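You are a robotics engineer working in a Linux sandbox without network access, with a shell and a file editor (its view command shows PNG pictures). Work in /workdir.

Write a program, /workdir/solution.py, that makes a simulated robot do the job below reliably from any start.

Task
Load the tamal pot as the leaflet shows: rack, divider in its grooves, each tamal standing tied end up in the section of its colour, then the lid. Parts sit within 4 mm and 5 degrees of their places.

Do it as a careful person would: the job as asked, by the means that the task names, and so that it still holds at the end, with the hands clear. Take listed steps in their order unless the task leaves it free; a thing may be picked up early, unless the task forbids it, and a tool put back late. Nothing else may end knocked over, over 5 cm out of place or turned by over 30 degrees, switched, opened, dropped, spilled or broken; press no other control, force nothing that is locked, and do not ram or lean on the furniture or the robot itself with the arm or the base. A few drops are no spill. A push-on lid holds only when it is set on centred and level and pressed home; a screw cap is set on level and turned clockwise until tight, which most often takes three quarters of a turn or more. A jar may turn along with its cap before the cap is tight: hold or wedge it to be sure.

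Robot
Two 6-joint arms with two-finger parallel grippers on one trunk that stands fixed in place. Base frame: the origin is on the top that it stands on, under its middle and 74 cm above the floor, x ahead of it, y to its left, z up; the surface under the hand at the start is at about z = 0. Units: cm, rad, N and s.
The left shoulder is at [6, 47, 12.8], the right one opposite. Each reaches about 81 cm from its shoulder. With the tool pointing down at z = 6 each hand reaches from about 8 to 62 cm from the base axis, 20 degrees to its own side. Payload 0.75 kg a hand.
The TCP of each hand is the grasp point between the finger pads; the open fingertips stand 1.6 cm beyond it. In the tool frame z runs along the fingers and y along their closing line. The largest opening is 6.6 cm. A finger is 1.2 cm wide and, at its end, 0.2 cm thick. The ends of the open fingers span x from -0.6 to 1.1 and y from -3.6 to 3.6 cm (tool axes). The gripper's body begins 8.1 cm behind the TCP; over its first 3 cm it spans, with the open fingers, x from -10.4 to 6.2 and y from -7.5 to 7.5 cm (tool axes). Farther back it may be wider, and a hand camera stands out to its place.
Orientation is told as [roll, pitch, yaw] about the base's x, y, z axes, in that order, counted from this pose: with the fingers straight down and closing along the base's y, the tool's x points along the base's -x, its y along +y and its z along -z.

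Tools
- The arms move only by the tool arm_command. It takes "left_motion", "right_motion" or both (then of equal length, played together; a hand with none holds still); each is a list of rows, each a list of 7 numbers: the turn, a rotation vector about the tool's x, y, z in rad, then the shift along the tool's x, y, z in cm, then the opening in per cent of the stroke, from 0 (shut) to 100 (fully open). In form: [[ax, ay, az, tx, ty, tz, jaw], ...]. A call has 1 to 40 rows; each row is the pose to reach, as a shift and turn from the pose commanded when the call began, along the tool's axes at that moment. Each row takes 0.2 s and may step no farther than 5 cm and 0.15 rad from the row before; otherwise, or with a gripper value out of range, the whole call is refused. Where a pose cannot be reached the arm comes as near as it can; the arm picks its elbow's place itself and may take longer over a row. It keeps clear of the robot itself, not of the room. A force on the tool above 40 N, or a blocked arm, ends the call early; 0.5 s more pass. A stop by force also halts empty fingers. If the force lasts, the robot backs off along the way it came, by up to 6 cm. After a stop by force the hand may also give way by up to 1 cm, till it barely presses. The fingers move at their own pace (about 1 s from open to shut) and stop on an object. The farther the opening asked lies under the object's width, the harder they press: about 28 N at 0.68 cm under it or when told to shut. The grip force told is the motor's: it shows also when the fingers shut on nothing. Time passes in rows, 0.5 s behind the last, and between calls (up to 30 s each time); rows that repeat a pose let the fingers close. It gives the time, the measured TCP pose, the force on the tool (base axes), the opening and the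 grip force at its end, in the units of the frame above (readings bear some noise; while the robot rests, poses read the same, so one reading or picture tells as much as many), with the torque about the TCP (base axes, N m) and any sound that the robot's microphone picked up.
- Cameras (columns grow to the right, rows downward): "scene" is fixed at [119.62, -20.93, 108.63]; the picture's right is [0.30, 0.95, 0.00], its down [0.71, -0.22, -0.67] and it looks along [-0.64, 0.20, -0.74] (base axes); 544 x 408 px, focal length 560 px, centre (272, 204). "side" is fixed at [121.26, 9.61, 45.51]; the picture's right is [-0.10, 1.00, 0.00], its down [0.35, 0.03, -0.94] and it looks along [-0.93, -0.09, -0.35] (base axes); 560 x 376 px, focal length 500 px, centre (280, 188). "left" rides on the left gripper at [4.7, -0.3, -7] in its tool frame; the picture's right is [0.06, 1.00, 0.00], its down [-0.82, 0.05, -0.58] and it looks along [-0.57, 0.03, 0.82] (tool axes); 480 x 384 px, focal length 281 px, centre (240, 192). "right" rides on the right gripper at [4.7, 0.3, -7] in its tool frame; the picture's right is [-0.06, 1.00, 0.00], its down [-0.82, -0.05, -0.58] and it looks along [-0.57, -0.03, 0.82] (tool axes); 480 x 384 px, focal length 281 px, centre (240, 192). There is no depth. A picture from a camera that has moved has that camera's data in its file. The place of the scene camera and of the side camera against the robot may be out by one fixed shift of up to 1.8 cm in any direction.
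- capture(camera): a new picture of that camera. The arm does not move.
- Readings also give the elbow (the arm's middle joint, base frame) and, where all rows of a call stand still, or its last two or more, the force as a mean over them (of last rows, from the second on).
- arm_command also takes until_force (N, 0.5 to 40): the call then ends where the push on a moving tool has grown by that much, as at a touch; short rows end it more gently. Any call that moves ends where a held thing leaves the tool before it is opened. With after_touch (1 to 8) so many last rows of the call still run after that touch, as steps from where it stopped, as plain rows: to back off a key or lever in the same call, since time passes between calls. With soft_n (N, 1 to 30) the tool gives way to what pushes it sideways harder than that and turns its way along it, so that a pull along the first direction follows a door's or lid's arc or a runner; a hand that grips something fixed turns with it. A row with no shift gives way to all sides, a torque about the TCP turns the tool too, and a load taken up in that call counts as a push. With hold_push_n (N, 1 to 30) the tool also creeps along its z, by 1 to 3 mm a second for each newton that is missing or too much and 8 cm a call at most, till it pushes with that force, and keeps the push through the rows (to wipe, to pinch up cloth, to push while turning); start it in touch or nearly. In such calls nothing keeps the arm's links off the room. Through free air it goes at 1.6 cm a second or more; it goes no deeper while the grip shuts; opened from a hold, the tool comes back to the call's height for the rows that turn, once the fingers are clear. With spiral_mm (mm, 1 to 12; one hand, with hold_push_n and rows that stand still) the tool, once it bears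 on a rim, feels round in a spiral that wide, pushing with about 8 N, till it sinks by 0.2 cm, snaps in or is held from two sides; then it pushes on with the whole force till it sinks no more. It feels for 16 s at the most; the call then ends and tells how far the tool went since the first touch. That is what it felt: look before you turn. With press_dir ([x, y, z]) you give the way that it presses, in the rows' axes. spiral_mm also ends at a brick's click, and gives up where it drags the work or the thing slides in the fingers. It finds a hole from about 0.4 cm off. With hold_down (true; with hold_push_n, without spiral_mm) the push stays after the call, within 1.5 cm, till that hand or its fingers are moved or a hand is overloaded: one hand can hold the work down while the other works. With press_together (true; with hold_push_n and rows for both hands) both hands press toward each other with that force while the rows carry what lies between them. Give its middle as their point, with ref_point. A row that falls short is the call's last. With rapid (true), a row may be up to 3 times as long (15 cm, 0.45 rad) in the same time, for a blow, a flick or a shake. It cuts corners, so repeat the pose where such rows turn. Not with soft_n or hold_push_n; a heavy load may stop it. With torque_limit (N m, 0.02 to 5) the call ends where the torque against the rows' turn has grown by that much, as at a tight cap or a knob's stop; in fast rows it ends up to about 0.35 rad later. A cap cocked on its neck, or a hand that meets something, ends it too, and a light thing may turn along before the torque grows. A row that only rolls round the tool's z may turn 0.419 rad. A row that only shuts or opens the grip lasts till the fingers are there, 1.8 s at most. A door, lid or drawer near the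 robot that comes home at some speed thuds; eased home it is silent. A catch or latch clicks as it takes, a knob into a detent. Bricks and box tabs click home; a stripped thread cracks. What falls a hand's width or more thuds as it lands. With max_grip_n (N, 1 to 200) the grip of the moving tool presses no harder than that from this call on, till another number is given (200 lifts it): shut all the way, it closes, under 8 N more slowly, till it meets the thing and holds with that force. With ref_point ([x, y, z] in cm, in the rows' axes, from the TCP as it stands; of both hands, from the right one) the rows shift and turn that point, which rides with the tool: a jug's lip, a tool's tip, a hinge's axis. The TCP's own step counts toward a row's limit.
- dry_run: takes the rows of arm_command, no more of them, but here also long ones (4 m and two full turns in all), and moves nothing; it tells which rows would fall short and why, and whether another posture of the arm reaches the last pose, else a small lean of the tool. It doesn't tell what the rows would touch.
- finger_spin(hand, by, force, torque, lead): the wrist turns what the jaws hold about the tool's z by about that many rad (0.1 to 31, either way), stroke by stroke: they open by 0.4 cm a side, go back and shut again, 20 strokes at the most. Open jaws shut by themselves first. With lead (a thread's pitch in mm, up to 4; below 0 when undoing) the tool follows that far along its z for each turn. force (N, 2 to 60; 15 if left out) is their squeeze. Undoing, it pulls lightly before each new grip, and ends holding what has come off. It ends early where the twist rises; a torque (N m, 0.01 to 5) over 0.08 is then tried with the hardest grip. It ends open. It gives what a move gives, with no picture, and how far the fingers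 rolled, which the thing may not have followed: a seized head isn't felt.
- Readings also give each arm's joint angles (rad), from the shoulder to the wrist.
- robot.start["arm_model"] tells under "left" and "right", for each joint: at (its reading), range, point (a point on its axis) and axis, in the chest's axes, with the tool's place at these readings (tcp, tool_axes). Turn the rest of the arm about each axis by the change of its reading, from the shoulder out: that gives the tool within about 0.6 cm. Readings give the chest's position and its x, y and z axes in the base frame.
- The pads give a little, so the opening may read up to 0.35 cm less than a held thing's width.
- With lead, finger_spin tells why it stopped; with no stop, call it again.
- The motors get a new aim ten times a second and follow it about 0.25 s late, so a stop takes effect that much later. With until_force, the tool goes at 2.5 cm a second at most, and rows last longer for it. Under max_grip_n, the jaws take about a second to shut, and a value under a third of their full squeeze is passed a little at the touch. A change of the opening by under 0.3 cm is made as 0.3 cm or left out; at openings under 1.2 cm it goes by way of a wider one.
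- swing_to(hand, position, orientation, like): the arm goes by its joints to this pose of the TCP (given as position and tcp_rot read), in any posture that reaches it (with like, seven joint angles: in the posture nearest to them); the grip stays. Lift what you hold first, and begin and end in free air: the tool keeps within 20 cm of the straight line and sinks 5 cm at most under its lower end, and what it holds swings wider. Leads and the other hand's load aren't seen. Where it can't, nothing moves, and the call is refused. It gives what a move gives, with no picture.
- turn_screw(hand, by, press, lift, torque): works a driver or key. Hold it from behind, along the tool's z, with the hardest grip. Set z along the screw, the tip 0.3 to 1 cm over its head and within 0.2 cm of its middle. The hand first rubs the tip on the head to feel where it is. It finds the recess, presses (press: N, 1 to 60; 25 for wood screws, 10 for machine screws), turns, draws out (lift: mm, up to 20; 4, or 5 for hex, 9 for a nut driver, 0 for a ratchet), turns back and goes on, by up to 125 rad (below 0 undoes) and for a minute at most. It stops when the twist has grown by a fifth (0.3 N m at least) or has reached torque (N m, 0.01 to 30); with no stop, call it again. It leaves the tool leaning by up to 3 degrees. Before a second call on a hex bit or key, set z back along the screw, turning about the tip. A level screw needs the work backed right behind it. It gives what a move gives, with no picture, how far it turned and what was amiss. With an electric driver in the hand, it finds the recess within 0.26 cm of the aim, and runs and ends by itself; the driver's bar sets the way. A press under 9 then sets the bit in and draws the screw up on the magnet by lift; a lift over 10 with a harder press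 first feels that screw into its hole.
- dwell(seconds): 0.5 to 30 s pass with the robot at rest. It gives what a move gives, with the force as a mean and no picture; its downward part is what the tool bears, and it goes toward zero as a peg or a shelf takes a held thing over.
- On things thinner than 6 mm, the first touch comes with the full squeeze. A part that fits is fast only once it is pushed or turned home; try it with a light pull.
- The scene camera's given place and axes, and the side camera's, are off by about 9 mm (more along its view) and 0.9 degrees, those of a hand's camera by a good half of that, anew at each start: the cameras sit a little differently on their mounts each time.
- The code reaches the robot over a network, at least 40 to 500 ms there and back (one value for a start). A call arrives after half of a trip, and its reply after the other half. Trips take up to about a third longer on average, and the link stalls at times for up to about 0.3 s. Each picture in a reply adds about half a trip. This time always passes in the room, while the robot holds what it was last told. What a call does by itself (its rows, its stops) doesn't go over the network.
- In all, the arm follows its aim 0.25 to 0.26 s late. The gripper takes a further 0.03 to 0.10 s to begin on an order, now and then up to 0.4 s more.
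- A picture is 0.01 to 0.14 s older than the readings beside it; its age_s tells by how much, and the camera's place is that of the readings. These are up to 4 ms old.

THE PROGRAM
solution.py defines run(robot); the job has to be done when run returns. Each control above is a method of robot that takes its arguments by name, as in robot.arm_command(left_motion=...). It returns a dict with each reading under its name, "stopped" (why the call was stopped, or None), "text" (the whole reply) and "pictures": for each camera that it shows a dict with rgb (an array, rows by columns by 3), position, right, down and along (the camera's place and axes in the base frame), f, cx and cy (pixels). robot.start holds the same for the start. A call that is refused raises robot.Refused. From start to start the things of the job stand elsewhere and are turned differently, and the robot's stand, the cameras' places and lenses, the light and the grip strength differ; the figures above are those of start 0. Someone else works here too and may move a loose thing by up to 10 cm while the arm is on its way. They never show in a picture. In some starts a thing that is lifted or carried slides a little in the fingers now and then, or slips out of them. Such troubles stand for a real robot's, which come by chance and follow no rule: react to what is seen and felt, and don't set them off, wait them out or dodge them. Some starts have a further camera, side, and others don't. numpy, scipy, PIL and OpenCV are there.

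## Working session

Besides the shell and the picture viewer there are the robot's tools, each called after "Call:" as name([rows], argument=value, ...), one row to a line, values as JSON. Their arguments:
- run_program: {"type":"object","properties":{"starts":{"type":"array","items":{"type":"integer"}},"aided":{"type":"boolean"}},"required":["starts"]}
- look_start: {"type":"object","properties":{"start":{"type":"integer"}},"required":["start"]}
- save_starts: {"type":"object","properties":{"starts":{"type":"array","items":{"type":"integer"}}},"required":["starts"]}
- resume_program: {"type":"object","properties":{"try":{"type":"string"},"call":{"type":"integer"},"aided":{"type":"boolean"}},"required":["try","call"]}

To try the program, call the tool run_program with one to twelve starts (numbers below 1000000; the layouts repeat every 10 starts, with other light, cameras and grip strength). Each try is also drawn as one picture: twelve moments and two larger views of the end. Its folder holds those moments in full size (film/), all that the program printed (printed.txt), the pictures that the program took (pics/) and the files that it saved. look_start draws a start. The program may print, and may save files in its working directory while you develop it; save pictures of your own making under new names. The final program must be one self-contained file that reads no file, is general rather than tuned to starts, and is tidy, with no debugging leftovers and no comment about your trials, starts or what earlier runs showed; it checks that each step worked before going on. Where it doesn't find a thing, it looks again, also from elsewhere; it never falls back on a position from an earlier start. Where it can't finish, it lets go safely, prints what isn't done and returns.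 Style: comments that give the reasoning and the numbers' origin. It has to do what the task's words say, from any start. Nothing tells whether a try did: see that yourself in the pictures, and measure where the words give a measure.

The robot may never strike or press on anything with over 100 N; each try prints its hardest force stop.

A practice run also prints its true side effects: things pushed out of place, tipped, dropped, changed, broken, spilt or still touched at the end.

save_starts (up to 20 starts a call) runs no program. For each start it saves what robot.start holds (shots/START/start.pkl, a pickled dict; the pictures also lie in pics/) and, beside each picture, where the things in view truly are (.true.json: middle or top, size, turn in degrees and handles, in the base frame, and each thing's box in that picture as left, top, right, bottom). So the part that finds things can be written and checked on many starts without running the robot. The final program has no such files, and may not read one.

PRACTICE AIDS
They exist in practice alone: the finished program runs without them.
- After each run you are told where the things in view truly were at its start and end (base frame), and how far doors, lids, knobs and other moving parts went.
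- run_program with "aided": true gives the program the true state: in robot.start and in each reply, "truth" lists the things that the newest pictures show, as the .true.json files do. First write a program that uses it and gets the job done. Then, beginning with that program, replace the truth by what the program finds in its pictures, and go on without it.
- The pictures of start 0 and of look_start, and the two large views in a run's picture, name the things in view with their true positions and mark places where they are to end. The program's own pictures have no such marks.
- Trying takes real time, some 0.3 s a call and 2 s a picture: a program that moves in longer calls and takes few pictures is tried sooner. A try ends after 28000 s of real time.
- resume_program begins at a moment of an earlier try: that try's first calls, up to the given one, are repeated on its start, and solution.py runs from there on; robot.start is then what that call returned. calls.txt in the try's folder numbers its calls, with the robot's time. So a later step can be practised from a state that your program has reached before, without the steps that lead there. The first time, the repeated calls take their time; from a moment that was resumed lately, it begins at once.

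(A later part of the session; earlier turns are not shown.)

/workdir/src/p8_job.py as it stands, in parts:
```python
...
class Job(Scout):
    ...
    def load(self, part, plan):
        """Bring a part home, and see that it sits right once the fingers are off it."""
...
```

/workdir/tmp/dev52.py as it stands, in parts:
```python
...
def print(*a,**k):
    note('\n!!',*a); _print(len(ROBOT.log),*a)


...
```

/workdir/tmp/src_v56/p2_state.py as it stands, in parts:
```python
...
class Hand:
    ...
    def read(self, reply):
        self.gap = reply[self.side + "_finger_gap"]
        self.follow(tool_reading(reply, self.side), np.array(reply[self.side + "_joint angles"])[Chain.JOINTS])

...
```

```bash
cd /workdir && sed -E 's/\|see[^|]*//g; s/\|gap[^|]*//g; s/\|load[^|]*//g' runs/064_start90/notes.txt | grep -vE '^[0-9]+ *$' | cut -c1-150 | sed -n 10,330p | grep -vE "\|land" | head -150
```

```text
35 |yaw -44.29941575090094
36 |glance pot 0.67 |glance rack 0.74 |glance divider 0.40 |disc divider sc0.41 [50.77  0.81] |glance lid 0.71 |glance leaflet 0.72
== lid risk 1.0 right yaw 30 lean 45 seat 135 [ 62.21 -16.72   1.19]
== TRY 0.15 135
51 |at [-0.22  0.11 14.74] tilt [ 0.13 -0.41] yaw 135.5 [-0.7, 1.3, -2.4] |to [-0.11  0.11 12.2 ]
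55 |at [-0.21 -0.07 12.1 ] tilt [0.05 0.42] yaw 135.4 [0.2, 1.3, -1.9]
62 |at [-0.05 -0.22 10.64] tilt [0.17 0.09] yaw 135.8 [-0.4, -0.4, -1.6]
69 |at [-0.06 -0.24 10.58] tilt [ 0.24 -0.01] yaw 135.8 [-0.8, -0.1, 0.1]
== TRY 0.15 180
73 |at [-0.19  0.17 14.77] tilt [ 0.02 -0.19] yaw 135.3 [0.3, -0.8, -1.6] |to [-0.15  0.   12.2 ]
76 |at [-0.18 -0.07 12.12] tilt [-0.11  0.15] yaw 135.3 [-1.3, -2.2, -2.4]
83 |at [-0.82 -0.09 10.87] tilt [ 6.31 -1.99] yaw 133.7 [-0.3, 1.5, -0.7] |CAUGHT
86 |at [-0.91 -0.25 14.61] tilt [ 6.35 -2.21] yaw 133.6 [-0.7, 1.6, -1.0]
88 |to [-0.05  0.01 12.2 ]
91 |at [ 0.02  0.06 12.23] tilt [-0.27 -0.16] yaw 134.7 [-1.5, -2.7, -3.0]
99 |at [-0.67 -0.08 10.9 ] tilt [ 6.13 -1.69] yaw 134.4 [-0.2, 0.2, -0.6] |CAUGHT
102 |at [-0.63  0.04 14.66] tilt [ 6.15 -2.32] yaw 134.1 [-0.4, -0.5, -2.2]
103 |to [-0.    0.02 12.2 ]
106 |at [-0.3   0.01 12.38] tilt [ 0.45 -0.07] yaw 135.3 [0.0, 1.4, -0.6]
115 |at [-0.8  -0.1  11.01] tilt [ 5.81 -1.17] yaw 134.7 [-0.6, -0.2, -0.2] |CAUGHT
118 |at [-1.1  -0.22 14.7 ] tilt [ 6.01 -1.36] yaw 134.8 [-1.0, 2.1, -1.4]
119 |to [ 0.02  0.03 12.2 ]
122 |at [-0.2   0.14 12.33] tilt [ 0.25 -0.05] yaw 135.2 [0.1, -1.1, -1.5]
130 |at [-0.48 -0.   10.89] tilt [ 3.62 -1.02] yaw 135.6 [-0.1, 1.7, 3.1] |CAUGHT
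133 |at [-0.34  0.05 14.59] tilt [ 3.21 -1.43] yaw 135.5 [-1.2, -2.6, -2.8]
134 |to [ 0.04  0.01 12.2 ]
137 |at [-0.26  0.06 12.32] tilt [ 0.38 -0.44] yaw 135.3 [0.3, 2.5, -1.7]
145 |at [-0.51 -0.1  10.87] tilt [ 4.71 -1.01] yaw 134.9 [0.2, 1.1, -1.4] |CAUGHT
148 |at [-0.54 -0.22 14.57] tilt [ 4.88 -1.15] yaw 135.1 [0.1, 2.0, -0.8]
149 |to [ 0.04  0.03 12.2 ]
152 |at [-0.11  0.1  12.18] tilt [-0.01 -0.37] yaw 134.9 [-0.4, 1.0, -2.0]
160 |at [-0.57 -0.03 11.06] tilt [ 5.08 -0.84] yaw 134.7 [0.3, 2.0, -0.4] |CAUGHT
161 |fail the lid doesn't go in 
== TRY 0.2 135
164 |at [-0.01  0.16 14.98] tilt [ 0.01 -0.22] yaw 135.1 [-1.3, -3.0, -2.0] |to [-0.14  0.14 12.2 ]
168 |at [-0.26  0.18 11.98] tilt [-0.17 -0.12] yaw 135.1 [1.1, 0.5, -2.4]
175 |at [-0.38  0.12 11.33] tilt [ 1.17 -0.15] yaw 135.4 [0.0, -2.1, 2.5] |CAUGHT
178 |at [-0.34  0.09 14.76] tilt [ 1.09 -0.42] yaw 135.3 [-0.8, 0.4, -1.7]
179 |to [-0.04  0.15 12.2 ]
182 |at [-0.29  0.16 11.94] tilt [ 0.31 -0.14] yaw 135.4 [1.0, 2.7, 0.3]
190 |at [-0.33  0.09 11.37] tilt [ 1.72 -0.45] yaw 135.6 [0.2, 0.6, 4.3] |CAUGHT
193 |at [-0.21  0.11 14.7 ] tilt [ 1.5  -0.79] yaw 135.6 [-0.5, -0.7, -2.4]
194 |to [ 0.    0.17 12.2 ]
198 |at [-0.33  0.05 12.14] tilt [0.28 0.03] yaw 135.4 [1.2, 1.5, -0.1]
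206 |at [-0.33  0.08 11.51] tilt [2.05 0.02] yaw 135.4 [0.2, -0.1, 4.6] |CAUGHT
209 |at [-0.26  0.12 14.85] tilt [ 2.18 -0.21] yaw 135.5 [-1.4, -3.3, -2.8]
210 |to [ 0.03  0.19 12.2 ]
213 |at [-0.02  0.03 12.26] tilt [-0.13  0.21] yaw 135.4 [-1.1, -2.2, -3.9]
220 |at [-0.36  0.04 11.51] tilt [1.57 0.06] yaw 135.4 [-1.1, -1.7, 3.1] |CAUGHT
223 |at [-0.39  0.11 14.69] tilt [ 1.56 -0.27] yaw 135.2 [-0.8, -2.6, -2.2]
224 |to [ 0.03  0.21 12.2 ]
227 |at [-0.26  0.17 12.16] tilt [0.23 0.07] yaw 135.3 [0.5, 0.8, -1.4]
235 |at [-0.28  0.04 11.55] tilt [1.06 0.25] yaw 135.5 [-1.3, -1.8, 2.9] |CAUGHT
238 |at [-0.16  0.12 14.84] tilt [ 1.1  -0.06] yaw 135.6 [-1.2, -2.9, -3.7]
239 |to [ 0.03  0.23 12.2 ]
242 |at [-0.19  0.14 12.06] tilt [-0.01  0.11] yaw 135.2 [0.2, 0.5, -1.1]
250 |at [-0.26  0.14 11.56] tilt [0.96 0.26] yaw 135.6 [-0.1, -1.1, 4.4] |CAUGHT
251 |fail the lid doesn't go in 
== TRY 0.2 90
254 |at [-0.03  0.11 14.8 ] tilt [0.04 0.07] yaw 135.4 [-0.2, -0.8, -1.3] |to [ 0.   0.2 12.2]
258 |at [-0.21  0.22 12.16] tilt [ 0.23 -0.04] yaw 135.2 [1.1, 1.2, -1.0]
265 |at [-0.3   0.1  11.57] tilt [1.79 0.11] yaw 135.5 [-2.8, -2.1, 3.4] |CAUGHT
268 |at [-0.32  0.12 14.79] tilt [ 1.8  -0.05] yaw 135.5 [-0.4, -0.4, -0.9]
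269 |to [ 0.09  0.23 12.2 ]
273 |at [-0.26  0.26 12.16] tilt [0.48 0.11] yaw 135.3 [1.1, 3.1, -0.6]
281 |at [-0.17  0.13 11.56] tilt [1.   0.21] yaw 135.6 [-0.3, -0.5, 5.2] |CAUGHT
284 |at [-0.1   0.14 14.85] tilt [0.96 0.01] yaw 135.6 [-0.2, -1.5, -1.7]
285 |to [ 0.14  0.26 12.2 ]
288 |at [ 0.05  0.02 12.01] tilt [-0.05  0.17] yaw 135.5 [-0.6, -0.1, -2.0]
296 |at [-0.18  0.13 11.55] tilt [0.99 0.15] yaw 135.5 [-0.1, 0.2, 7.3] |CAUGHT
299 |at [-0.2   0.04 14.84] tilt [1.   0.26] yaw 135.4 [-0.7, -0.5, -1.1]
300 |to [ 0.16  0.26 12.2 ]
303 |at [-0.01  0.28 12.07] tilt [0.01 0.17] yaw 135.3 [0.1, -0.6, -2.3]
310 |at [-0.14  0.21 11.56] tilt [0.99 0.23] yaw 135.7 [-0.8, -0.7, 4.8] |CAUGHT
313 |at [-0.17  0.16 14.79] tilt [1.01 0.1 ] yaw 136.0 [-0.4, 0.7, -1.7]
314 |to [ 0.18  0.22 12.2 ]
317 |at [ 0.06  0.13 12.  ] tilt [-0.09  0.25] yaw 135.3 [0.6, -0.8, -2.4]
324 |at [-0.14  0.12 11.58] tilt [1.08 0.32] yaw 135.5 [-0.7, -1.5, 4.2] |CAUGHT
327 |at [-0.12  0.12 14.72] tilt [0.9  0.21] yaw 135.3 [-0.2, -1.4, -2.4]
328 |to [ 0.18  0.26 12.2 ]
332 |at [-0.09  0.15 12.02] tilt [0.29 0.24] yaw 135.4 [2.2, 2.8, 0.2]
340 |at [-0.08  0.23 11.57] tilt [1.05 0.13] yaw 135.6 [-1.2, -0.4, 2.1] |CAUGHT
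341 |fail the lid doesn't go in 
== TRY 0.2 225
344 |at [-0.1  -0.09 14.83] tilt [0.06 0.13] yaw 135.2 [-1.5, -2.8, -2.2] |to [-0.14 -0.14 12.2 ]
347 |at [-0.47 -0.15 12.32] tilt [0.49 0.04] yaw 135.3 [-0.2, 1.3, -0.3]
355 |at [-1.35 -0.46 11.23] tilt [11.12 -1.67] yaw 137.0 [-1.1, -0.1, -0.3] |CAUGHT
358 |at [-1.27 -0.52 14.58] tilt [10.54 -1.31] yaw 140.1 [-1.1, -0.1, -2.1]
359 |to [-0.04 -0.12 12.2 ]
362 |at [-0.2  -0.19 12.05] tilt [0.43 0.21] yaw 135.9 [-0.4, -2.7, -3.5]
370 |at [-0.89 -0.24 11.16] tilt [ 7.09 -1.27] yaw 135.1 [-0.6, -0.2, 2.2] |CAUGHT
373 |at [-0.95 -0.21 14.64] tilt [ 7.23 -1.36] yaw 135.2 [-1.7, -3.1, -3.4]
374 |to [ 0.01 -0.12 12.2 ]
377 |at [-0.02 -0.06 11.98] tilt [-0.29 -0.08] yaw 135.4 [-1.9, -3.4, -4.0]
384 |at [-0.53 -0.15 11.27] tilt [ 5.51 -0.89] yaw 135.2 [-2.5, -3.9, 1.1] |CAUGHT
387 |at [-0.62 -0.25 14.84] tilt [ 5.72 -0.66] yaw 135.3 [1.0, 0.5, -0.5]
388 |to [ 0.03 -0.13 12.2 ]
393 |at [-0.03 -0.2  12.22] tilt [-0.21  0.24] yaw 135.3 [-0.4, 0.5, -1.6]
400 |at [ 0.09 -0.22 10.91] tilt [ 0.51 -0.05] yaw 135.4 [-2.5, -3.2, -3.6]
== TRY 0.35 315
404 |at [ 0.08 -0.28 14.56] tilt [-0.07  0.16] yaw 135.2 [1.7, 1.7, -0.2] |to [ 0.25 -0.25 12.2 ]
409 |at [ 0.14 -0.38 11.72] tilt [-0.51  0.22] yaw 135.4 [1.9, 2.9, -0.6]
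418 |at [ 0.13 -0.27 10.86] tilt [ 1.03 -0.06] yaw 135.2 [-1.0, -0.1, -2.6]
== TRY 0 0
422 |at [ 0.1   0.01 15.21] tilt [0.25 0.1 ] yaw 135.4 [-0.9, -1.4, -1.9] |to [ 0.   0.  12.2]
427 |at [ 0.01 -0.11 11.84] tilt [-0.41  0.12] yaw 135.4 [-0.3, -1.2, -1.8]
434 |at [-0.04 -0.27 10.78] tilt [0.66 0.12] yaw 135.2 [-0.4, 1.2, 2.6]
!! [(0, 0.2), (6, 'fail'), (6, 'fail'), (6, 'fail'), (3, 0.5), (0, 1.0), (0, 0.7)] lean 11
438 |at [-0.28  0.03 14.27] tilt [-0.07  0.36] yaw 134.9 [2.4, 3.0, 0.1]
446 |to [ 0.   0.  12.2]
451 |at [ 0.4   0.02 11.71] tilt [-1.71 -0.21] yaw 135.4 [-2.2, -4.0, -3.5]
461 |at [ 0.22  0.06 11.43] tilt [ 0.19 -0.37] yaw 135.4 [-1.3, 2.0, 6.0] |CAUGHT
464 |at [ 0.37  0.24 14.94] tilt [-0.04 -0.86] yaw 135.3 [0.6, 2.7, -0.6]
465 |to [-0.1  -0.03 12.2 ]
468 |at [-0.09 -0.1  12.08] tilt [-0.32 -0.14] yaw 135.3 [-1.3, -3.1, -2.4]
475 |at [-0.75 -0.29 11.  ] tilt [ 6.85 -1.6 ] yaw 136.9 [-1.3, -0.3, 0.7] |CAUGHT
478 |at [-0.85 -0.42 14.57] tilt [ 6.84 -0.98] yaw 137.9 [1.8, 4.1, 1.1] 
TROUBLE 
!! Beginning anew: the right arm can't reach [29.1 -0.6 22.6].
!! STOP stopped in row 17 (right hand): the force on the tool changed by as much as was asked
484 |glance pot 0.28 |disc pot sc0.29 [29.64 -2.04] |glance rack 0.47 |disc rack sc0.59 [ 46.36 -20.63] |glance divider 0.12 |disc divider sc0.38 [ 51
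487 |disc lid sc0.25 [ 30.47 -15.51] 
489 |disc lid sc0.20 [38.49 11.12] 
492 |disc lid sc0.25 [ 15.12 -10.17] 
494 |disc lid sc0.25 [ 16.68 -12.7 ] |hunt lid sc0.61 [28.02 -0.87 11.84] axis [-0.01  0.01  1.  ]
!! The pot is loaded and closed. 
!! calls 495 cpu 185
```

```bash
cd /workdir && cat > dev/lidstat.py <<'EOF'
import re,glob,sys,numpy as np
rows=[]
for f in sorted(glob.glob('runs/*/notes.txt')):
    s=open(f).read()
    i=s.rfind('== lid risk')
    if i<0: continue
    t=s[i:]
    if 'TRY' in t: continue
    head=t.split('\n')[0]
    ats=re.findall(r'\|at \[([^\]]*)\]',t); home=re.findall(r'\|home \[([^\]]*)\]',t)
    if not ats or not home: continue
    v=lambda x:np.array(x.split(),float)
    print(f.split('/')[1],head[7:50],'caught',t.count('CAUGHT'),'at',v(ats[-1]),'home',v(home[-1]))
    rows.append(np.r_[v(ats[-1]),v(home[-1]),t.count('CAUGHT')])
r=np.array(rows); print(len(r),r.mean(0).round(3),r.std(0).round(3)); print(r[-40:].mean(0).round(3))
EOF
python3 dev/lidstat.py | tail -50; cat dev/wrap.py | head -60
```

```text
041_start140 risk 1.3 right yaw 45 lean 45 seat 135 [ 62 caught 0 at [-0.06 -0.12 10.6 ] home [-0.06 -0.16 10.52]
041_start141 risk 1.2 right yaw 45 lean 50 seat 135 [ 62 caught 1 at [-0.04 -0.17 10.74] home [-0.11 -0.17 10.48]
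041_start144 risk 1.0 right yaw 30 lean 45 seat 135 [ 59 caught 0 at [-4.000e-02 -1.000e-02  1.049e+01] home [-0.08 -0.04 10.47]
041_start56 risk 1.5 right yaw 45 lean 50 seat 135 [ 63 caught 1 at [-0.02 -0.04 10.61] home [-0.04 -0.1  10.52]
041_start57 risk 2.3 right yaw 30 lean 55 seat -165 [ 6 caught 0 at [-0.05 -0.02 10.52] home [-0.04 -0.04 10.49]
045_start3 risk 1.1 right yaw 30 lean 50 seat 136 [ 63 caught 0 at [-0.1  -0.1  10.74] home [-0.09 -0.08 10.47]
045_start4 risk 1.4 right yaw 30 lean 45 seat 134 [ 63 caught 0 at [ 0.06 -0.09 10.63] home [ 0.06 -0.06 10.48]
045_start7 risk 2.2 right yaw 45 lean 50 seat 135 [ 62 caught 0 at [ 1.000e-02 -8.000e-02  1.064e+01] home [ 1.000e-02 -1.300e-01  1.052e+01]
045_start8 risk 1.0 right yaw 30 lean 45 seat 136 [ 62 caught 0 at [ 1.000e-02 -2.000e-01  1.069e+01] home [ 1.000e-02 -2.000e-01  1.052e+01]
046_start0 risk 0.9 right yaw 31 lean 45 seat 136 [ 62 caught 0 at [ 0.02 -0.26 10.48] home [ 0.03 -0.29 10.5 ]
046_start2 risk 1.8 right yaw 45 lean 55 seat 135 [ 63 caught 0 at [-0.07 -0.24 10.76] home [-0.08 -0.27 10.47]
050_start14 risk 1.1 right yaw 45 lean 50 seat 134 [ 63 caught 0 at [-0.11 -0.   10.69] home [-0.13 -0.04 10.47]
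051_start14 risk 1.3 right yaw 30 lean 45 seat 135 [ 63 caught 0 at [-0.02 -0.05 10.49] home [-0.03 -0.07 10.48]
051_start2 risk 1.8 right yaw 45 lean 50 seat 135 [ 62 caught 0 at [-0.04 -0.11 10.65] home [-0.07 -0.11 10.52]
051_start5 risk 1.2 right yaw 30 lean 45 seat 134 [ 63 caught 0 at [-0.08 -0.04 10.58] home [-0.09 -0.08 10.49]
052_start0 risk 1.3 right yaw 45 lean 45 seat 136 [ 62 caught 0 at [ 1.000e-02 -1.500e-01  1.066e+01] home [-0.03 -0.12 10.47]
058_start90 risk 1.3 right yaw 30 lean 45 seat 135 [ 62 caught 0 at [-0.02 -0.02 10.48] home [-0.   -0.03 10.48]
058_start92 risk 2.3 right yaw 45 lean 50 seat 136 [ 63 caught 0 at [ 1.000e-02 -2.200e-01  1.057e+01] home [-0.14 -0.12 10.47]
061_start152 risk 2.3 right yaw 45 lean 50 seat 135 [ 62 caught 0 at [7.000e-02 1.000e-02 1.056e+01] home [ 0.    0.02 10.44]
19 [-0.024 -0.101 10.609 -0.046 -0.11  10.487  0.105] [0.048 0.083 0.089 0.054 0.078 0.023 0.307]
[-0.024 -0.101 10.609 -0.046 -0.11  10.487  0.105]


# ---- development wrapper: logs every call so that it can be replayed offline
import pickle as _pk, time as _tm, traceback as _tb
class _Logged:
    def __init__(s,robot): s._r=robot; s.start=robot.start; s.Refused=robot.Refused; s.log=[]
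    def __getattr__(s,name):
        f=getattr(s._r,name)
        def call(**kw):
            try: r=f(**kw)
            except s.Refused as e:
                s.log.append((name,kw,'REFUSED '+str(e))); print('REFUSED',name,str(e)[:120]); raise
            s.log.append((name,kw,r))
            if r.get('stopped'): print('STOP',r['stopped'].split(';')[0])
            return r
        return call
_run=run
def run(robot):
    global ROBOT
    ROBOT=L=_Logged(robot); t=_tm.process_time()
    try: _run(L)
    except Exception: print(_tb.format_exc())
    finally:
        print('calls',len(L.log),'cpu %.0f'%(_tm.process_time()-t))
        open('notes.txt','w').write(''.join(_notes)+'\n')
        _pk.dump(dict(start=dict(robot.start),log=[(n,k,r if isinstance(r,str) else dict(r)) for n,k,r in L.log]),open('log.pkl','wb'))
```

```bash
cd /workdir && sed -n 179,260p src/p3_shapes.py; grep -n "def view" -A42 src/p7_scout.py | head -120
```

```text
class Pot(Thing):
    """x points to the middle of the green band; the grooves lie midway between the bands."""
    SYMMETRY = 360.0
    HEIGHT, BEAD, BEAD_Z, FLOOR = 11.5, 8.93, 11.44, 0.4
    BAND_R, BAND_LOW, BAND_HIGH, BAND_HALF = 8.49, 9.05, 11.29, 45.1
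    TUBES = ((8.65, 0.0, 11.5),)
    BULK = ([(0, 0, FLOOR, BEAD)] + [(*p, 1.0) for p in ring(9.4, 11.6, np.arange(0, 360, 10))]
            + [(x, y, 10.5, 2) for x in (-2, 2) for y in (-10, 10)])       # floor, wall and handles

    def outline(self, eye):
        curves = [arc(self.BEAD, self.BEAD_Z, 60, 1, 0, ANY)]
        for k, colour in enumerate(COLOURS):
            kind = GREENISH if colour == "green" else REDDISH
            start, end = 120 * k - self.BAND_HALF, 120 * k + self.BAND_HALF
            curves += [arc(self.BAND_R, self.BAND_HIGH, 18, 0, 1, kind, start, end),
                       arc(self.BAND_R, self.BAND_LOW, 18, 0, -1, kind, start, end)]
            for angle, side in ((start, -90), (end, 90)):
                at = self.BAND_R * heading(angle)
                curves.append(stroke(at + (self.BAND_LOW + 0.3) * UP, at + (self.BAND_HIGH - 0.3) * UP, 4,
                                     heading(angle + side), kind))
        outline = Outline(curves)
        # A band shows only from well inside its wall's plane.
        square_on = np.sum(unit(eye - outline.points) * -unit(outline.points * [1, 1, 0]), axis=1) > 0.15
        return outline.keep(square_on | (outline.curve == 0))


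class Rack(Part):
    SYMMETRY = 60.0
    DECK, RADIUS, POST, HEIGHT = 2.64, 7.78, 0.4, 12.5
    HOLES = (2.17, 4.19, 6.21)      # rings of 6, 12 and 18
    TUBES, DISCS = ((0.38, 2.6, 12.4),), ((7.6, 2.55),)
    BULK = ((0, 0, DECK, RADIUS), (0, 0, HEIGHT, POST))
    PINCH, HOLD_YAW, GAPS, OPENING, WOBBLE = (0, 0, 11.0), 0, (0.5, 0.95), 3.2, 0.5
    STAGES, REST, PLAY = (Stage(12.8), Stage(6.5), Stage(1.4)), Pot.FLOOR, 0.13

    def seats(self, yaw, hold):
        """Any turn would fit; it is laid square, with a row of holes in line with the pot's handles."""
        return super().seats(yaw + wrap(90 - yaw, self.SYMMETRY), hold)

    def outline(self, eye):
        holes = [ring(r, self.DECK, np.arange(0, 360, 60 / (k + 1))) for k, r in enumerate(self.HOLES)]
        return Outline([dots(np.vstack(holes)), arc(self.RADIUS, self.DECK, 30, 1, 0, ANY)]
                       + flanks(eye, self.POST, 6.0, self.HEIGHT - 0.5, 6, ANY))


class Divider(Part):
    """x runs along a vane."""
    SYMMETRY, GIRTH = 120.0, 2.0
    LENGTH, VANE, HUB, HEIGHT = 8.46, 7.4, 0.88, 9.2
    TUBES, PLATES = ((0.8, 0.0, 9.15),), tuple((a, 8.35, 7.3) for a in (0, 120, 240))
    BULK = [(0, 0, HEIGHT, HUB)] + [(*p, 0.6) for r in range(2, 9) for p in ring(r, 7.4, (0, 120, 240))]
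    # Flat pads on a vane fix its turn, which the round hub would not.
    PINCH, HOLD_YAW, HOLD_TURNS, LEANS = (2.3, 0, 6.7), 180, (0, 120, 240), (25, 30, 20, 35, 15)
    GAPS, OPENING = (0.04, 0.35), 2.2
    # The hub meets the post at 12.9, the vanes meet the rim at 11.5 and the grooves at 9.95, each with about
    # 1.2 mm of play, which is the arm's own scatter. It circles onto the post and into the grooves. At the
    # rim it dips the two far vanes in first, leans them on the wall, and so brings the near one in.
    STAGES = (Stage(13.8, -0.04, on_post=True), Stage(12.35, -0.04, circle=0.1, on_post=True),
              Stage(12.2, -0.25, 4, watched=False), Stage(11.25, -0.25, 4), Stage(11.25, 0.3, 4, watched=False),
              Stage(10.7, 0.15), Stage(9.0, circle=0.1), Stage(4.2))
    REST, AIM = Pot.FLOOR + Rack.DECK, 0.09

    def seats(self, yaw, hold):
        return [Pose(turn_z(groove), self.REST * UP) for groove in (60, 180, 300)]

    def is_home(self, pose):
        return super().is_home(pose) and abs(wrap(pose.yaw - 60, 120)) < 3

    def outline(self, eye):
        curves = [dots([self.HEIGHT * UP]), arc(self.HUB, self.HEIGHT, 10, 1, 0, BRIGHT)]
        curves += flanks(eye, self.HUB, self.VANE + 0.2, self.HEIGHT - 0.3, 3, ANY)
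        for angle in (0, 120, 240):
            way, across = heading(angle), heading(angle + 90)
            face = 0.1 * across * np.sign(eye @ across)
            tip = self.LENGTH * way
            curves += [stroke(1.2 * way + self.VANE * UP, tip + self.VANE * UP, 12, across, LINE),
                       stroke(tip + 0.3 * UP, tip + (self.VANE - 0.3) * UP, 8, way, ANY),
                       stroke(way + face, tip + face, 8, -UP, ANY)]
        return Outline(curves)


162:    def view(self, arm, target, distance=26.0, lean=0, aside=0, keep_off=None):
163-        """Bring a hand's camera to bear on a point, and take a picture."""
164-        return self.look_from(arm, self.planner.viewpoint(arm, target, distance, lean, aside, keep_off))
165-
166:    def views(self, place, turned=0):
167-        """Pictures of a place from four sides, as far as they can be had; the farther arm helps out.
168-
169-        Those from nearly one spot would all bear the same false match.
170-        """
171-        near, eyes = self.nearest_arm(place), []
172-        target = self.pot.pose(9 * UP) if self.over_pot(place) else place * [1, 1, 0] + (BOARD + 4) * UP
173-        for arm, (lean, aside) in itertools.product((near, self.other(near)), self.VIEWS):
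174-            with contextlib.suppress(Failed):
175-                if (lean, aside) == self.VIEWS[0]:
176-                    self.make_way(self.other(arm), place)
177-            with contextlib.suppress(Failed):
178-                pose = self.planner.viewpoint(arm, target, 26, lean, aside + turned)
179-                eye = pose(arm.hand.mount.t)
180-                if all(norm(eye - other) > 6 for other in eyes):
181-                    yield self.look_from(arm, pose)
182-                    eyes.append(eye)
183-            if len(eyes) == 4:
184-                return
185-
186-    def leads(self, thing, matches):
187-        """Places to look for a thing: where it has been, where its like has shown, then all over."""
188-        if thing.frame:
189-            yield thing.middle(thing.pose)
190-        if thing.origin:
191-            yield from (thing.origin.t, self.pot.pose.t)
192-        if matches:
193-            yield thing.middle(matches[0].pose)
194-        for name in self.cameras:
195-            for _, pose in self.sight.scan(self.fixed_picture(name), thing, *self.WORK_AREA)[:2]:
196-                yield pose.t
197-        yield from grid((8, 30, 52), (-22, 0, 22), [BOARD])
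198-
199-    def adopt(self, part, match):
200-        """Believe in the match of a part that may have fallen."""
201-        _, pose, pictures = match
202-        if isinstance(part, Tamal) and pose.tilt < 8:
203-            # It can't rest at so small a tilt. Of its turn, only a quarter turn shows.
204-            upright = [Pose(turn_z((part.origin or part.pose).yaw + by), pose(6 * UP) - 6 * UP) for by in (0, 90)]
205-            pose = max(upright, key=lambda pose: self.sight.climb(pictures, part, pose, 1)[0])
206-        self.put(part, pose, spread_of(0.25, 2, 5), self.pot.frame if self.over_pot(part.middle(pose)) else None)
207-        self.sure.add(part)
208-
```

```bash
cd /workdir && cat > dev/lidtruth.py <<'EOF'
import re,glob,sys,pickle,numpy as np
for d in sys.argv[1:]:
    L=pickle.load(open(f'runs/{d}/log.pkl','rb'))['log']
    notes=open(f'runs/{d}/notes.txt').read().split('\n')
    at={}
    for ln in notes:
        m=re.match(r'(\d+) .*\|(at|home) \[([^\]]*)\]',ln)
        if m: at[int(m.group(1))]=np.array(m.group(3).split(),float)
    E=[];pot=None
    for i,(n,k,r) in enumerate(L):
        if isinstance(r,str) or 'truth' not in r: continue
        T={t['name']:t for t in r['truth']}
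        if i==40: print(list(T.values())[0])
        if 'tamal pot' in T: pot=T['tamal pot']
        if i+1 in at and 'domed lid' in T and pot:
            dd=np.array(T['domed lid']['middle'])-np.array(pot['middle']); a=np.radians(135)
            tr=np.array([dd[0]*np.cos(a)+dd[1]*np.sin(a),-dd[0]*np.sin(a)+dd[1]*np.cos(a),dd[2]])
            E.append(np.r_[at[i+1],tr])
    E=np.array(E); print(d,len(E)); 
    if len(E): print(E[:12].round(2))
EOF
OPENBLAS_NUM_THREADS=1 python3 dev/lidtruth.py 064_start90 2>&1 | tail -30
```

```text
{'name': 'steaming rack', 'centre': [46.3, -20.8, 7.5], 'size': [15.5, 15.3, 12.5], 'yaw': 135.0, 'tilt': 0, 'foot_top_z': [1.2, 13.7]}
Traceback (most recent call last):
  File "/workdir/dev/lidtruth.py", line 16, in <module>
    dd=np.array(T['domed lid']['middle'])-np.array(pot['middle']); a=np.radians(135)
                ~~~~~~~~~~~~~~^^^^^^^^^^
KeyError: 'middle'
```

```bash
cd /workdir && cat > dev/lidtruth.py <<'EOF'
import re,glob,sys,pickle,numpy as np
for d in sys.argv[1:]:
    L=pickle.load(open(f'runs/{d}/log.pkl','rb'))['log']
    notes=open(f'runs/{d}/notes.txt').read().split('\n')
    at={}
    for ln in notes:
        m=re.match(r'(\d+) .*\|(at|home) \[([^\]]*)\]',ln)
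        if m: at[int(m.group(1))]=np.array(m.group(3).split(),float)
    E=[];pot=None
    for i,(n,k,r) in enumerate(L):
        if isinstance(r,str) or 'truth' not in r: continue
        T={t['name']:t for t in r['truth']}
        if 'tamal pot' in T: pot=T['tamal pot']
        if i+1 in at and 'domed lid' in T and pot and T['domed lid']['tilt']<=1 and at[i+1][2]>10:
            dd=np.array(T['domed lid']['centre'])-np.array(pot['centre']); a=np.radians(135)
            tr=np.array([dd[0]*np.cos(a)+dd[1]*np.sin(a),-dd[0]*np.sin(a)+dd[1]*np.cos(a),dd[2]+2.0])
            if abs(tr[0])<2 and abs(tr[1])<2: E.append(np.r_[at[i+1],tr])
    E=np.array(E)
    if len(E):
        e=E[:,:3]-E[:,3:]; low=E[:,2]<13
        print(d,len(E),'bias',e.mean(0).round(3),'sd',e.std(0).round(3),'low',e[low].mean(0).round(3), 'seated true', E[E[:,2]<10.8][:,3:5].mean(0).round(2))
EOF
OPENBLAS_NUM_THREADS=1 python3 dev/lidtruth.py 062_start152 062_start56 063_start152 063_start56 063_start90 063_start148 064_start152 064_start56 064_start90 064_start148 2>&1 | tail -30
```

```text
062_start152 42 bias [-0.025 -0.002 -0.054] sd [0.353 0.254 0.049] low [-0.031 -0.019 -0.063] seated true [-0.11 -0.03]
062_start56 40 bias [-0.054  0.03  -0.065] sd [0.386 0.255 0.05 ] low [-0.056  0.038 -0.065] seated true [-0.06 -0.  ]
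063_start152 46 bias [-0.024 -0.021 -0.061] sd [0.198 0.215 0.042] low [-0.048 -0.047 -0.07 ] seated true [-0.04  0.01]
063_start56 48 bias [-0.018 -0.    -0.063] sd [0.179 0.224 0.031] low [-0.014 -0.01  -0.06 ] seated true [-0.05 -0.02]
063_start90 50 bias [ 0.052  0.015 -0.05 ] sd [0.224 0.209 0.028] low [-0.029 -0.057 -0.053] seated true [-0.04  0.02]
063_start148 46 bias [ 0.036  0.005 -0.03 ] sd [0.178 0.217 0.039] low [-0.014 -0.046 -0.043] seated true [-0.04 -0.04]
064_start152 30 bias [-0.035 -0.03  -0.054] sd [0.18  0.231 0.047] low [-0.019 -0.075 -0.065] seated true [-0.1   0.01]
064_start56 31 bias [ 0.045  0.067 -0.085] sd [0.214 0.252 0.034] low [ 0.025  0.075 -0.086] seated true [-0.11 -0.04]
064_start90 52 bias [ 0.316  0.218 -0.071] sd [0.205 0.207 0.051] low [ 0.293  0.198 -0.069] seated true [-0.14 -0.05]
064_start148 31 bias [ 0.035  0.026 -0.038] sd [0.15  0.201 0.038] low [ 0.032 -0.004 -0.046] seated true [-0.08 -0.03]
```

```bash
cd /workdir && cat > dev/lidtruth2.py <<'EOF'
import re,glob,sys,pickle,numpy as np
np.set_printoptions(suppress=True,linewidth=200)
d=sys.argv[1]
L=pickle.load(open(f'runs/{d}/log.pkl','rb'))['log']
notes=open(f'runs/{d}/notes.txt').read().split('\n')
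at={}
for ln in notes:
    m=re.match(r'(\d+) (.*)\|(at|home) \[([^\]]*)\] tilt \[([^\]]*)\]',ln)
    if m: at[int(m.group(1))]=(np.array(m.group(4).split(),float),m.group(5),m.group(2))
T={}
for i,(n,k,r) in enumerate(L):
    if isinstance(r,str) or 'truth' not in r: continue
    T.update({t['name']:t for t in r['truth']})
    if i+1 in at:
        lid,pot=T['domed lid'],T['tamal pot']
        dd=np.array(lid['centre'])-np.array(pot['centre']); a=np.radians(135)
        tr=np.array([dd[0]*np.cos(a)+dd[1]*np.sin(a),-dd[0]*np.sin(a)+dd[1]*np.cos(a),dd[2]+2.0])
        print(i+1,n,at[i+1][0],'['+at[i+1][1]+']','true',tr.round(2),lid['tilt'],'err',(at[i+1][0]-tr).round(2),pot['centre'],lid['centre'],re.sub(r'\|gap \S+ |\|see |\|load ','',at[i+1][2])[:int(sys.argv[2])])
EOF
OPENBLAS_NUM_THREADS=1 python3 dev/lidtruth2.py 064_start90 0 | head -64
```

```text
51 capture [-0.22  0.11 14.74] [ 0.13 -0.41] true [-0.35 -0.21 14.8 ] 0 err [ 0.13  0.32 -0.06] [27.9, -1.1, 7.0] [28.3, -1.2, 19.8] 
55 capture [-0.21 -0.07 12.1 ] [0.05 0.42] true [-0.28 -0.14 12.2 ] 1 err [ 0.07  0.07 -0.1 ] [27.9, -1.1, 7.0] [28.2, -1.2, 17.2] 
62 capture [-0.05 -0.22 10.64] [0.17 0.09] true [-0.14 -0.   10.7 ] 1 err [ 0.09 -0.22 -0.06] [27.9, -1.1, 7.0] [28.0, -1.2, 15.7] 
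69 capture [-0.06 -0.24 10.58] [ 0.24 -0.01] true [-0.07 -0.07 10.7 ] 1 err [ 0.01 -0.17 -0.12] [28.0, -1.1, 7.0] [28.1, -1.1, 15.7] 
73 capture [-0.19  0.17 14.77] [ 0.02 -0.19] true [-0.42 -0.28 14.9 ] 1 err [ 0.23  0.45 -0.13] [28.0, -1.1, 7.0] [28.5, -1.2, 19.9] 
76 capture [-0.18 -0.07 12.12] [-0.11  0.15] true [-0.21 -0.21 12.2 ] 1 err [ 0.03  0.14 -0.08] [28.0, -1.1, 7.0] [28.3, -1.1, 17.2] 
83 capture [-0.82 -0.09 10.87] [ 6.31 -1.99] true [-0.14 -0.42 11.  ] 6 err [-0.68  0.33 -0.13] [28.0, -1.1, 7.0] [28.4, -0.9, 16.0] 
86 capture [-0.91 -0.25 14.61] [ 6.35 -2.21] true [ 0.14 -0.57 14.7 ] 6 err [-1.05  0.32 -0.09] [28.0, -1.1, 7.0] [28.3, -0.6, 19.7] 
91 capture [ 0.02  0.06 12.23] [-0.27 -0.16] true [-0.35 -0.07 12.4 ] 1 err [ 0.37  0.13 -0.17] [28.0, -1.1, 7.0] [28.3, -1.3, 17.4] 
99 capture [-0.67 -0.08 10.9 ] [ 6.13 -1.69] true [-0.07 -0.35 11.  ] 6 err [-0.6   0.27 -0.1 ] [28.0, -1.1, 7.0] [28.3, -0.9, 16.0] 
102 capture [-0.63  0.04 14.66] [ 6.15 -2.32] true [-0.21 -0.35 14.8 ] 6 err [-0.42  0.39 -0.14] [28.0, -1.1, 7.0] [28.4, -1.0, 19.8] 
106 capture [-0.3   0.01 12.38] [ 0.45 -0.07] true [-0.28 -0.28 12.5 ] 1 err [-0.02  0.29 -0.12] [28.0, -1.1, 7.0] [28.4, -1.1, 17.5] 
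115 capture [-0.8  -0.1  11.01] [ 5.81 -1.17] true [-0.07 -0.49 11.1 ] 5 err [-0.73  0.39 -0.09] [28.0, -1.1, 7.0] [28.4, -0.8, 16.1] 
118 capture [-1.1  -0.22 14.7 ] [ 6.01 -1.36] true [-0.   -0.85 14.8 ] 5 err [-1.1   0.63 -0.1 ] [28.0, -1.1, 7.0] [28.6, -0.5, 19.8] 
122 capture [-0.2   0.14 12.33] [ 0.25 -0.05] true [-0.42 -0.28 12.5 ] 1 err [ 0.22  0.42 -0.17] [28.0, -1.1, 7.0] [28.5, -1.2, 17.5] 
130 capture [-0.48 -0.   10.89] [ 3.62 -1.02] true [-0.28 -0.28 11.1 ] 3 err [-0.2   0.28 -0.21] [28.0, -1.1, 7.0] [28.4, -1.1, 16.1] 
133 capture [-0.34  0.05 14.59] [ 3.21 -1.43] true [-0.21 -0.21 14.9 ] 3 err [-0.13  0.26 -0.31] [28.0, -1.1, 7.0] [28.3, -1.1, 19.9] 
137 capture [-0.26  0.06 12.32] [ 0.38 -0.44] true [-0.28 -0.28 12.5 ] 1 err [ 0.02  0.34 -0.18] [28.0, -1.1, 7.0] [28.4, -1.1, 17.5] 
145 capture [-0.51 -0.1  10.87] [ 4.71 -1.01] true [-0.21 -0.21 11.1 ] 4 err [-0.3   0.11 -0.23] [28.0, -1.0, 7.0] [28.3, -1.0, 16.1] 
148 capture [-0.54 -0.22 14.57] [ 4.88 -1.15] true [ 0.   -0.28 14.8 ] 4 err [-0.54  0.06 -0.23] [28.0, -1.0, 7.0] [28.2, -0.8, 19.8] 
152 capture [-0.11  0.1  12.18] [-0.01 -0.37] true [-0.42 -0.14 12.4 ] 1 err [ 0.31  0.24 -0.22] [28.0, -1.0, 7.0] [28.4, -1.2, 17.4] 
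160 capture [-0.57 -0.03 11.06] [ 5.08 -0.84] true [-0.28 -0.28 11.2 ] 4 err [-0.29  0.25 -0.14] [28.0, -1.0, 7.0] [28.4, -1.0, 16.2] 
164 capture [-0.01  0.16 14.98] [ 0.01 -0.22] true [-0.49 -0.07 15.1 ] 1 err [ 0.48  0.23 -0.12] [28.0, -1.0, 7.0] [28.4, -1.3, 20.1] 
168 capture [-0.26  0.18 11.98] [-0.17 -0.12] true [-0.57 -0.28 12.1 ] 1 err [ 0.31  0.46 -0.12] [28.0, -1.0, 7.0] [28.6, -1.2, 17.1] 
175 capture [-0.38  0.12 11.33] [ 1.17 -0.15] true [-0.49 -0.35 11.4 ] 0 err [ 0.11  0.47 -0.07] [28.0, -1.0, 7.0] [28.6, -1.1, 16.4] 
178 capture [-0.34  0.09 14.76] [ 1.09 -0.42] true [-0.42 -0.28 14.9 ] 0 err [ 0.08  0.37 -0.14] [28.0, -1.0, 7.0] [28.5, -1.1, 19.9] 
182 capture [-0.29  0.16 11.94] [ 0.31 -0.14] true [-0.57 -0.28 12.  ] 1 err [ 0.28  0.44 -0.06] [28.0, -1.0, 7.0] [28.6, -1.2, 17.0] 
190 capture [-0.33  0.09 11.37] [ 1.72 -0.45] true [-0.49 -0.21 11.5 ] 1 err [ 0.16  0.3  -0.13] [28.0, -1.0, 7.0] [28.5, -1.2, 16.5] 
193 capture [-0.21  0.11 14.7 ] [ 1.5  -0.79] true [-0.42 -0.14 14.8 ] 1 err [ 0.21  0.25 -0.1 ] [28.0, -1.0, 7.0] [28.4, -1.2, 19.8] 
198 capture [-0.33  0.05 12.14] [0.28 0.03] true [-0.42 -0.28 12.2 ] 1 err [ 0.09  0.33 -0.06] [28.0, -1.0, 7.0] [28.5, -1.1, 17.2] 
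206 capture [-0.33  0.08 11.51] [2.05 0.02] true [-0.49 -0.21 11.6 ] 2 err [ 0.16  0.29 -0.09] [28.0, -1.0, 7.0] [28.5, -1.2, 16.6] 
209 capture [-0.26  0.12 14.85] [ 2.18 -0.21] true [-0.49 -0.21 14.9 ] 2 err [ 0.23  0.33 -0.05] [28.0, -1.0, 7.0] [28.5, -1.2, 19.9] 
213 capture [-0.02  0.03 12.26] [-0.13  0.21] true [-0.49 -0.07 12.3 ] 1 err [ 0.47  0.1  -0.04] [28.0, -1.0, 7.0] [28.4, -1.3, 17.3] 
220 capture [-0.36  0.04 11.51] [1.57 0.06] true [-0.49 -0.21 11.6 ] 1 err [ 0.13  0.25 -0.09] [28.0, -1.0, 7.0] [28.5, -1.2, 16.6] 
223 capture [-0.39  0.11 14.69] [ 1.56 -0.27] true [-0.49 -0.35 14.8 ] 1 err [ 0.1   0.46 -0.11] [28.0, -1.0, 7.0] [28.6, -1.1, 19.8] 
227 capture [-0.26  0.17 12.16] [0.23 0.07] true [-0.57 -0.28 12.2 ] 1 err [ 0.31  0.45 -0.04] [28.0, -1.0, 7.0] [28.6, -1.2, 17.2] 
235 capture [-0.28  0.04 11.55] [1.06 0.25] true [-0.49 -0.21 11.6 ] 1 err [ 0.21  0.25 -0.05] [28.0, -1.0, 7.0] [28.5, -1.2, 16.6] 
238 capture [-0.16  0.12 14.84] [ 1.1  -0.06] true [-0.57 -0.14 14.9 ] 1 err [ 0.41  0.26 -0.06] [28.0, -1.0, 7.0] [28.5, -1.3, 19.9] 
242 capture [-0.19  0.14 12.06] [-0.01  0.11] true [-0.64 -0.21 12.1 ] 1 err [ 0.45  0.35 -0.04] [28.0, -1.0, 7.0] [28.6, -1.3, 17.1] 
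250 capture [-0.26  0.14 11.56] [0.96 0.26] true [-0.64 -0.21 11.6 ] 1 err [ 0.38  0.35 -0.04] [28.0, -1.0, 7.0] [28.6, -1.3, 16.6] 
254 capture [-0.03  0.11 14.8 ] [0.04 0.07] true [-0.57 -0.14 14.9 ] 1 err [ 0.54  0.25 -0.1 ] [28.0, -1.0, 7.0] [28.5, -1.3, 19.9] 
258 capture [-0.21  0.22 12.16] [ 0.23 -0.04] true [-0.64 -0.21 12.2 ] 1 err [ 0.43  0.43 -0.04] [28.0, -1.0, 7.0] [28.6, -1.3, 17.2] 
265 capture [-0.3   0.1  11.57] [1.79 0.11] true [-0.49 -0.21 11.6 ] 2 err [ 0.19  0.31 -0.03] [28.0, -1.0, 7.0] [28.5, -1.2, 16.6] 
268 capture [-0.32  0.12 14.79] [ 1.8  -0.05] true [-0.57 -0.28 14.8 ] 2 err [ 0.25  0.4  -0.01] [28.0, -1.0, 7.0] [28.6, -1.2, 19.8] 
273 capture [-0.26  0.26 12.16] [0.48 0.11] true [-0.71 -0.28 12.2 ] 1 err [ 0.45  0.54 -0.04] [28.0, -1.0, 7.0] [28.7, -1.3, 17.2] 
281 capture [-0.17  0.13 11.56] [1.   0.21] true [-0.57 -0.14 11.6 ] 1 err [ 0.4   0.27 -0.04] [28.0, -1.0, 7.0] [28.5, -1.3, 16.6] 
284 capture [-0.1   0.14 14.85] [0.96 0.01] true [-0.57 -0.14 14.9 ] 1 err [ 0.47  0.28 -0.05] [28.0, -1.0, 7.0] [28.5, -1.3, 19.9] 
288 capture [ 0.05  0.02 12.01] [-0.05  0.17] true [-0.49  0.07 12.1 ] 1 err [ 0.54 -0.05 -0.09] [28.0, -1.0, 7.0] [28.3, -1.4, 17.1] 
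296 capture [-0.18  0.13 11.55] [0.99 0.15] true [-0.57 -0.14 11.6 ] 1 err [ 0.39  0.27 -0.05] [28.0, -1.0, 7.0] [28.5, -1.3, 16.6] 
299 capture [-0.2   0.04 14.84] [1.   0.26] true [-0.49 -0.21 14.9 ] 1 err [ 0.29  0.25 -0.06] [28.0, -1.0, 7.0] [28.5, -1.2, 19.9] 
303 capture [-0.01  0.28 12.07] [0.01 0.17] true [-0.71 -0.   12.1 ] 1 err [ 0.7   0.28 -0.03] [28.0, -1.0, 7.0] [28.5, -1.5, 17.1] 
310 capture [-0.14  0.21 11.56] [0.99 0.23] true [-0.64 -0.07 11.6 ] 1 err [ 0.5   0.28 -0.04] [28.0, -1.0, 7.0] [28.5, -1.4, 16.6] 
313 capture [-0.17  0.16 14.79] [1.01 0.1 ] true [-0.64 -0.21 14.8 ] 1 err [ 0.47  0.37 -0.01] [28.0, -1.0, 7.0] [28.6, -1.3, 19.8] 
317 capture [ 0.06  0.13 12.  ] [-0.09  0.25] true [-0.57  0.   12.  ] 2 err [0.63 0.13 0.  ] [28.0, -1.0, 7.0] [28.4, -1.4, 17.0] 
324 capture [-0.14  0.12 11.58] [1.08 0.32] true [-0.64 -0.07 11.6 ] 1 err [ 0.5   0.19 -0.02] [28.0, -1.0, 7.0] [28.5, -1.4, 16.6] 
327 capture [-0.12  0.12 14.72] [0.9  0.21] true [-0.57 -0.14 14.8 ] 1 err [ 0.45  0.26 -0.08] [28.0, -1.0, 7.0] [28.5, -1.3, 19.8] 
332 capture [-0.09  0.15 12.02] [0.29 0.24] true [-0.57 -0.14 12.1 ] 1 err [ 0.48  0.29 -0.08] [28.0, -1.0, 7.0] [28.5, -1.3, 17.1] 
340 capture [-0.08  0.23 11.57] [1.05 0.13] true [-0.71 -0.   11.6 ] 1 err [ 0.63  0.23 -0.03] [28.0, -1.0, 7.0] [28.5, -1.5, 16.6] 
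344 capture [-0.1  -0.09 14.83] [0.06 0.13] true [-0.35 -0.21 14.9 ] 1 err [ 0.25  0.12 -0.07] [28.0, -1.0, 7.0] [28.4, -1.1, 19.9] 
347 capture [-0.47 -0.15 12.32] [0.49 0.04] true [-0.35 -0.49 12.4 ] 1 err [-0.12  0.34 -0.08] [28.0, -1.0, 7.0] [28.6, -0.9, 17.4] 
355 capture [-1.35 -0.46 11.23] [11.12 -1.67] true [ 0.07 -0.64 10.9 ] 11 err [-1.42  0.18  0.33] [28.0, -1.0, 7.0] [28.4, -0.5, 15.9] 
358 capture [-1.27 -0.52 14.58] [10.54 -1.31] true [ 0.07 -0.64 14.5 ] 10 err [-1.34  0.12  0.08] [28.0, -1.0, 7.0] [28.4, -0.5, 19.5] 
362 capture [-0.2  -0.19 12.05] [0.43 0.21] true [-0.35 -0.21 12.  ] 2 err [0.15 0.02 0.05] [28.0, -1.0, 7.0] [28.4, -1.1, 17.0] 
370 capture [-0.89 -0.24 11.16] [ 7.09 -1.27] true [-0.21 -0.49 11.1 ] 6 err [-0.68  0.25  0.06] [28.0, -1.0, 7.0] [28.5, -0.8, 16.1] 
```

```bash
cd /workdir && sed -i 's/np.radians(135)/np.radians(225)/' dev/lidtruth.py dev/lidtruth2.py && OPENBLAS_NUM_THREADS=1 python3 dev/lidtruth.py 062_start152 062_start56 063_start152 063_start56 063_start90 063_start148 064_start152 064_start56 064_start90 064_start148 2>&1 | tail -30; OPENBLAS_NUM_THREADS=1 python3 dev/lidtruth2.py 064_start90 0 | cut -c1-110 | awk 'NR%4==0'
```

```text
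062_start152 42 bias [-0.075 -0.16  -0.054] sd [0.064 0.066 0.049] low [-0.066 -0.171 -0.063] seated true [-0.03  0.11]
062_start56 40 bias [-0.068 -0.087 -0.065] sd [0.069 0.067 0.05 ] low [-0.061 -0.093 -0.065] seated true [-0.    0.06]
063_start152 46 bias [-0.052 -0.15  -0.061] sd [0.055 0.059 0.042] low [-0.053 -0.164 -0.07 ] seated true [0.01 0.04]
063_start56 48 bias [-0.054 -0.112 -0.063] sd [0.054 0.065 0.031] low [-0.055 -0.137 -0.06 ] seated true [-0.02  0.05]
063_start90 50 bias [-0.075 -0.13  -0.05 ] sd [0.05  0.057 0.028] low [-0.085 -0.143 -0.053] seated true [0.02 0.04]
063_start148 46 bias [-0.019 -0.176 -0.03 ] sd [0.047 0.049 0.039] low [-0.019 -0.187 -0.043] seated true [-0.04  0.04]
064_start152 30 bias [-0.049 -0.176 -0.054] sd [0.065 0.089 0.047] low [-0.045 -0.197 -0.065] seated true [0.01 0.1 ]
064_start56 31 bias [-0.032 -0.125 -0.085] sd [0.05  0.061 0.034] low [-0.036 -0.147 -0.086] seated true [-0.04  0.11]
064_start90 52 bias [ 0.011 -0.397 -0.071] sd [0.07  0.072 0.051] low [-0.002 -0.402 -0.069] seated true [-0.05  0.14]
064_start148 31 bias [-0.047 -0.161 -0.038] sd [0.052 0.053 0.038] low [-0.041 -0.164 -0.046] seated true [-0.03  0.08]
69 capture [-0.06 -0.24 10.58] [ 0.24 -0.01] true [-0.07  0.07 10.7 ] 1 err [ 0.01 -0.31 -0.12] [28.0, -1.1, 7
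86 capture [-0.91 -0.25 14.61] [ 6.35 -2.21] true [-0.57 -0.14 14.7 ] 6 err [-0.34 -0.11 -0.09] [28.0, -1.1, 7
106 capture [-0.3   0.01 12.38] [ 0.45 -0.07] true [-0.28  0.28 12.5 ] 1 err [-0.02 -0.27 -0.12] [28.0, -1.1, 
130 capture [-0.48 -0.   10.89] [ 3.62 -1.02] true [-0.28  0.28 11.1 ] 3 err [-0.2  -0.28 -0.21] [28.0, -1.1, 
148 capture [-0.54 -0.22 14.57] [ 4.88 -1.15] true [-0.28 -0.   14.8 ] 4 err [-0.26 -0.22 -0.23] [28.0, -1.0, 
168 capture [-0.26  0.18 11.98] [-0.17 -0.12] true [-0.28  0.57 12.1 ] 1 err [ 0.02 -0.39 -0.12] [28.0, -1.0, 
190 capture [-0.33  0.09 11.37] [ 1.72 -0.45] true [-0.21  0.49 11.5 ] 1 err [-0.12 -0.4  -0.13] [28.0, -1.0, 
209 capture [-0.26  0.12 14.85] [ 2.18 -0.21] true [-0.21  0.49 14.9 ] 2 err [-0.05 -0.37 -0.05] [28.0, -1.0, 
227 capture [-0.26  0.17 12.16] [0.23 0.07] true [-0.28  0.57 12.2 ] 1 err [ 0.02 -0.4  -0.04] [28.0, -1.0, 7.
250 capture [-0.26  0.14 11.56] [0.96 0.26] true [-0.21  0.64 11.6 ] 1 err [-0.05 -0.5  -0.04] [28.0, -1.0, 7.
268 capture [-0.32  0.12 14.79] [ 1.8  -0.05] true [-0.28  0.57 14.8 ] 2 err [-0.04 -0.45 -0.01] [28.0, -1.0, 
288 capture [ 0.05  0.02 12.01] [-0.05  0.17] true [ 0.07  0.49 12.1 ] 1 err [-0.02 -0.47 -0.09] [28.0, -1.0, 
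310 capture [-0.14  0.21 11.56] [0.99 0.23] true [-0.07  0.64 11.6 ] 1 err [-0.07 -0.43 -0.04] [28.0, -1.0, 7.
327 capture [-0.12  0.12 14.72] [0.9  0.21] true [-0.14  0.57 14.8 ] 1 err [ 0.02 -0.45 -0.08] [28.0, -1.0, 7.
347 capture [-0.47 -0.15 12.32] [0.49 0.04] true [-0.49  0.35 12.4 ] 1 err [ 0.02 -0.5  -0.08] [28.0, -1.0, 7.
370 capture [-0.89 -0.24 11.16] [ 7.09 -1.27] true [-0.49  0.21 11.1 ] 6 err [-0.4  -0.45  0.06] [28.0, -1.0, 
387 capture [-0.62 -0.25 14.84] [ 5.72 -0.66] true [-0.35  0.21 14.8 ] 5 err [-0.27 -0.46  0.04] [28.0, -1.0, 
409 capture [ 0.14 -0.38 11.72] [-0.51  0.22] true [ 0.07  0.07 11.7 ] 2 err [ 0.07 -0.45  0.02] [28.0, -1.0, 
434 capture [-0.04 -0.27 10.78] [0.66 0.12] true [-0.07  0.21 10.8 ] 1 err [ 0.03 -0.48 -0.02] [28.0, -1.1, 7.
464 capture [ 0.37  0.24 14.94] [-0.04 -0.86] true [ 0.14  0.57 15.  ] 1 err [ 0.23 -0.33 -0.06] [28.0, -1.1, 
```

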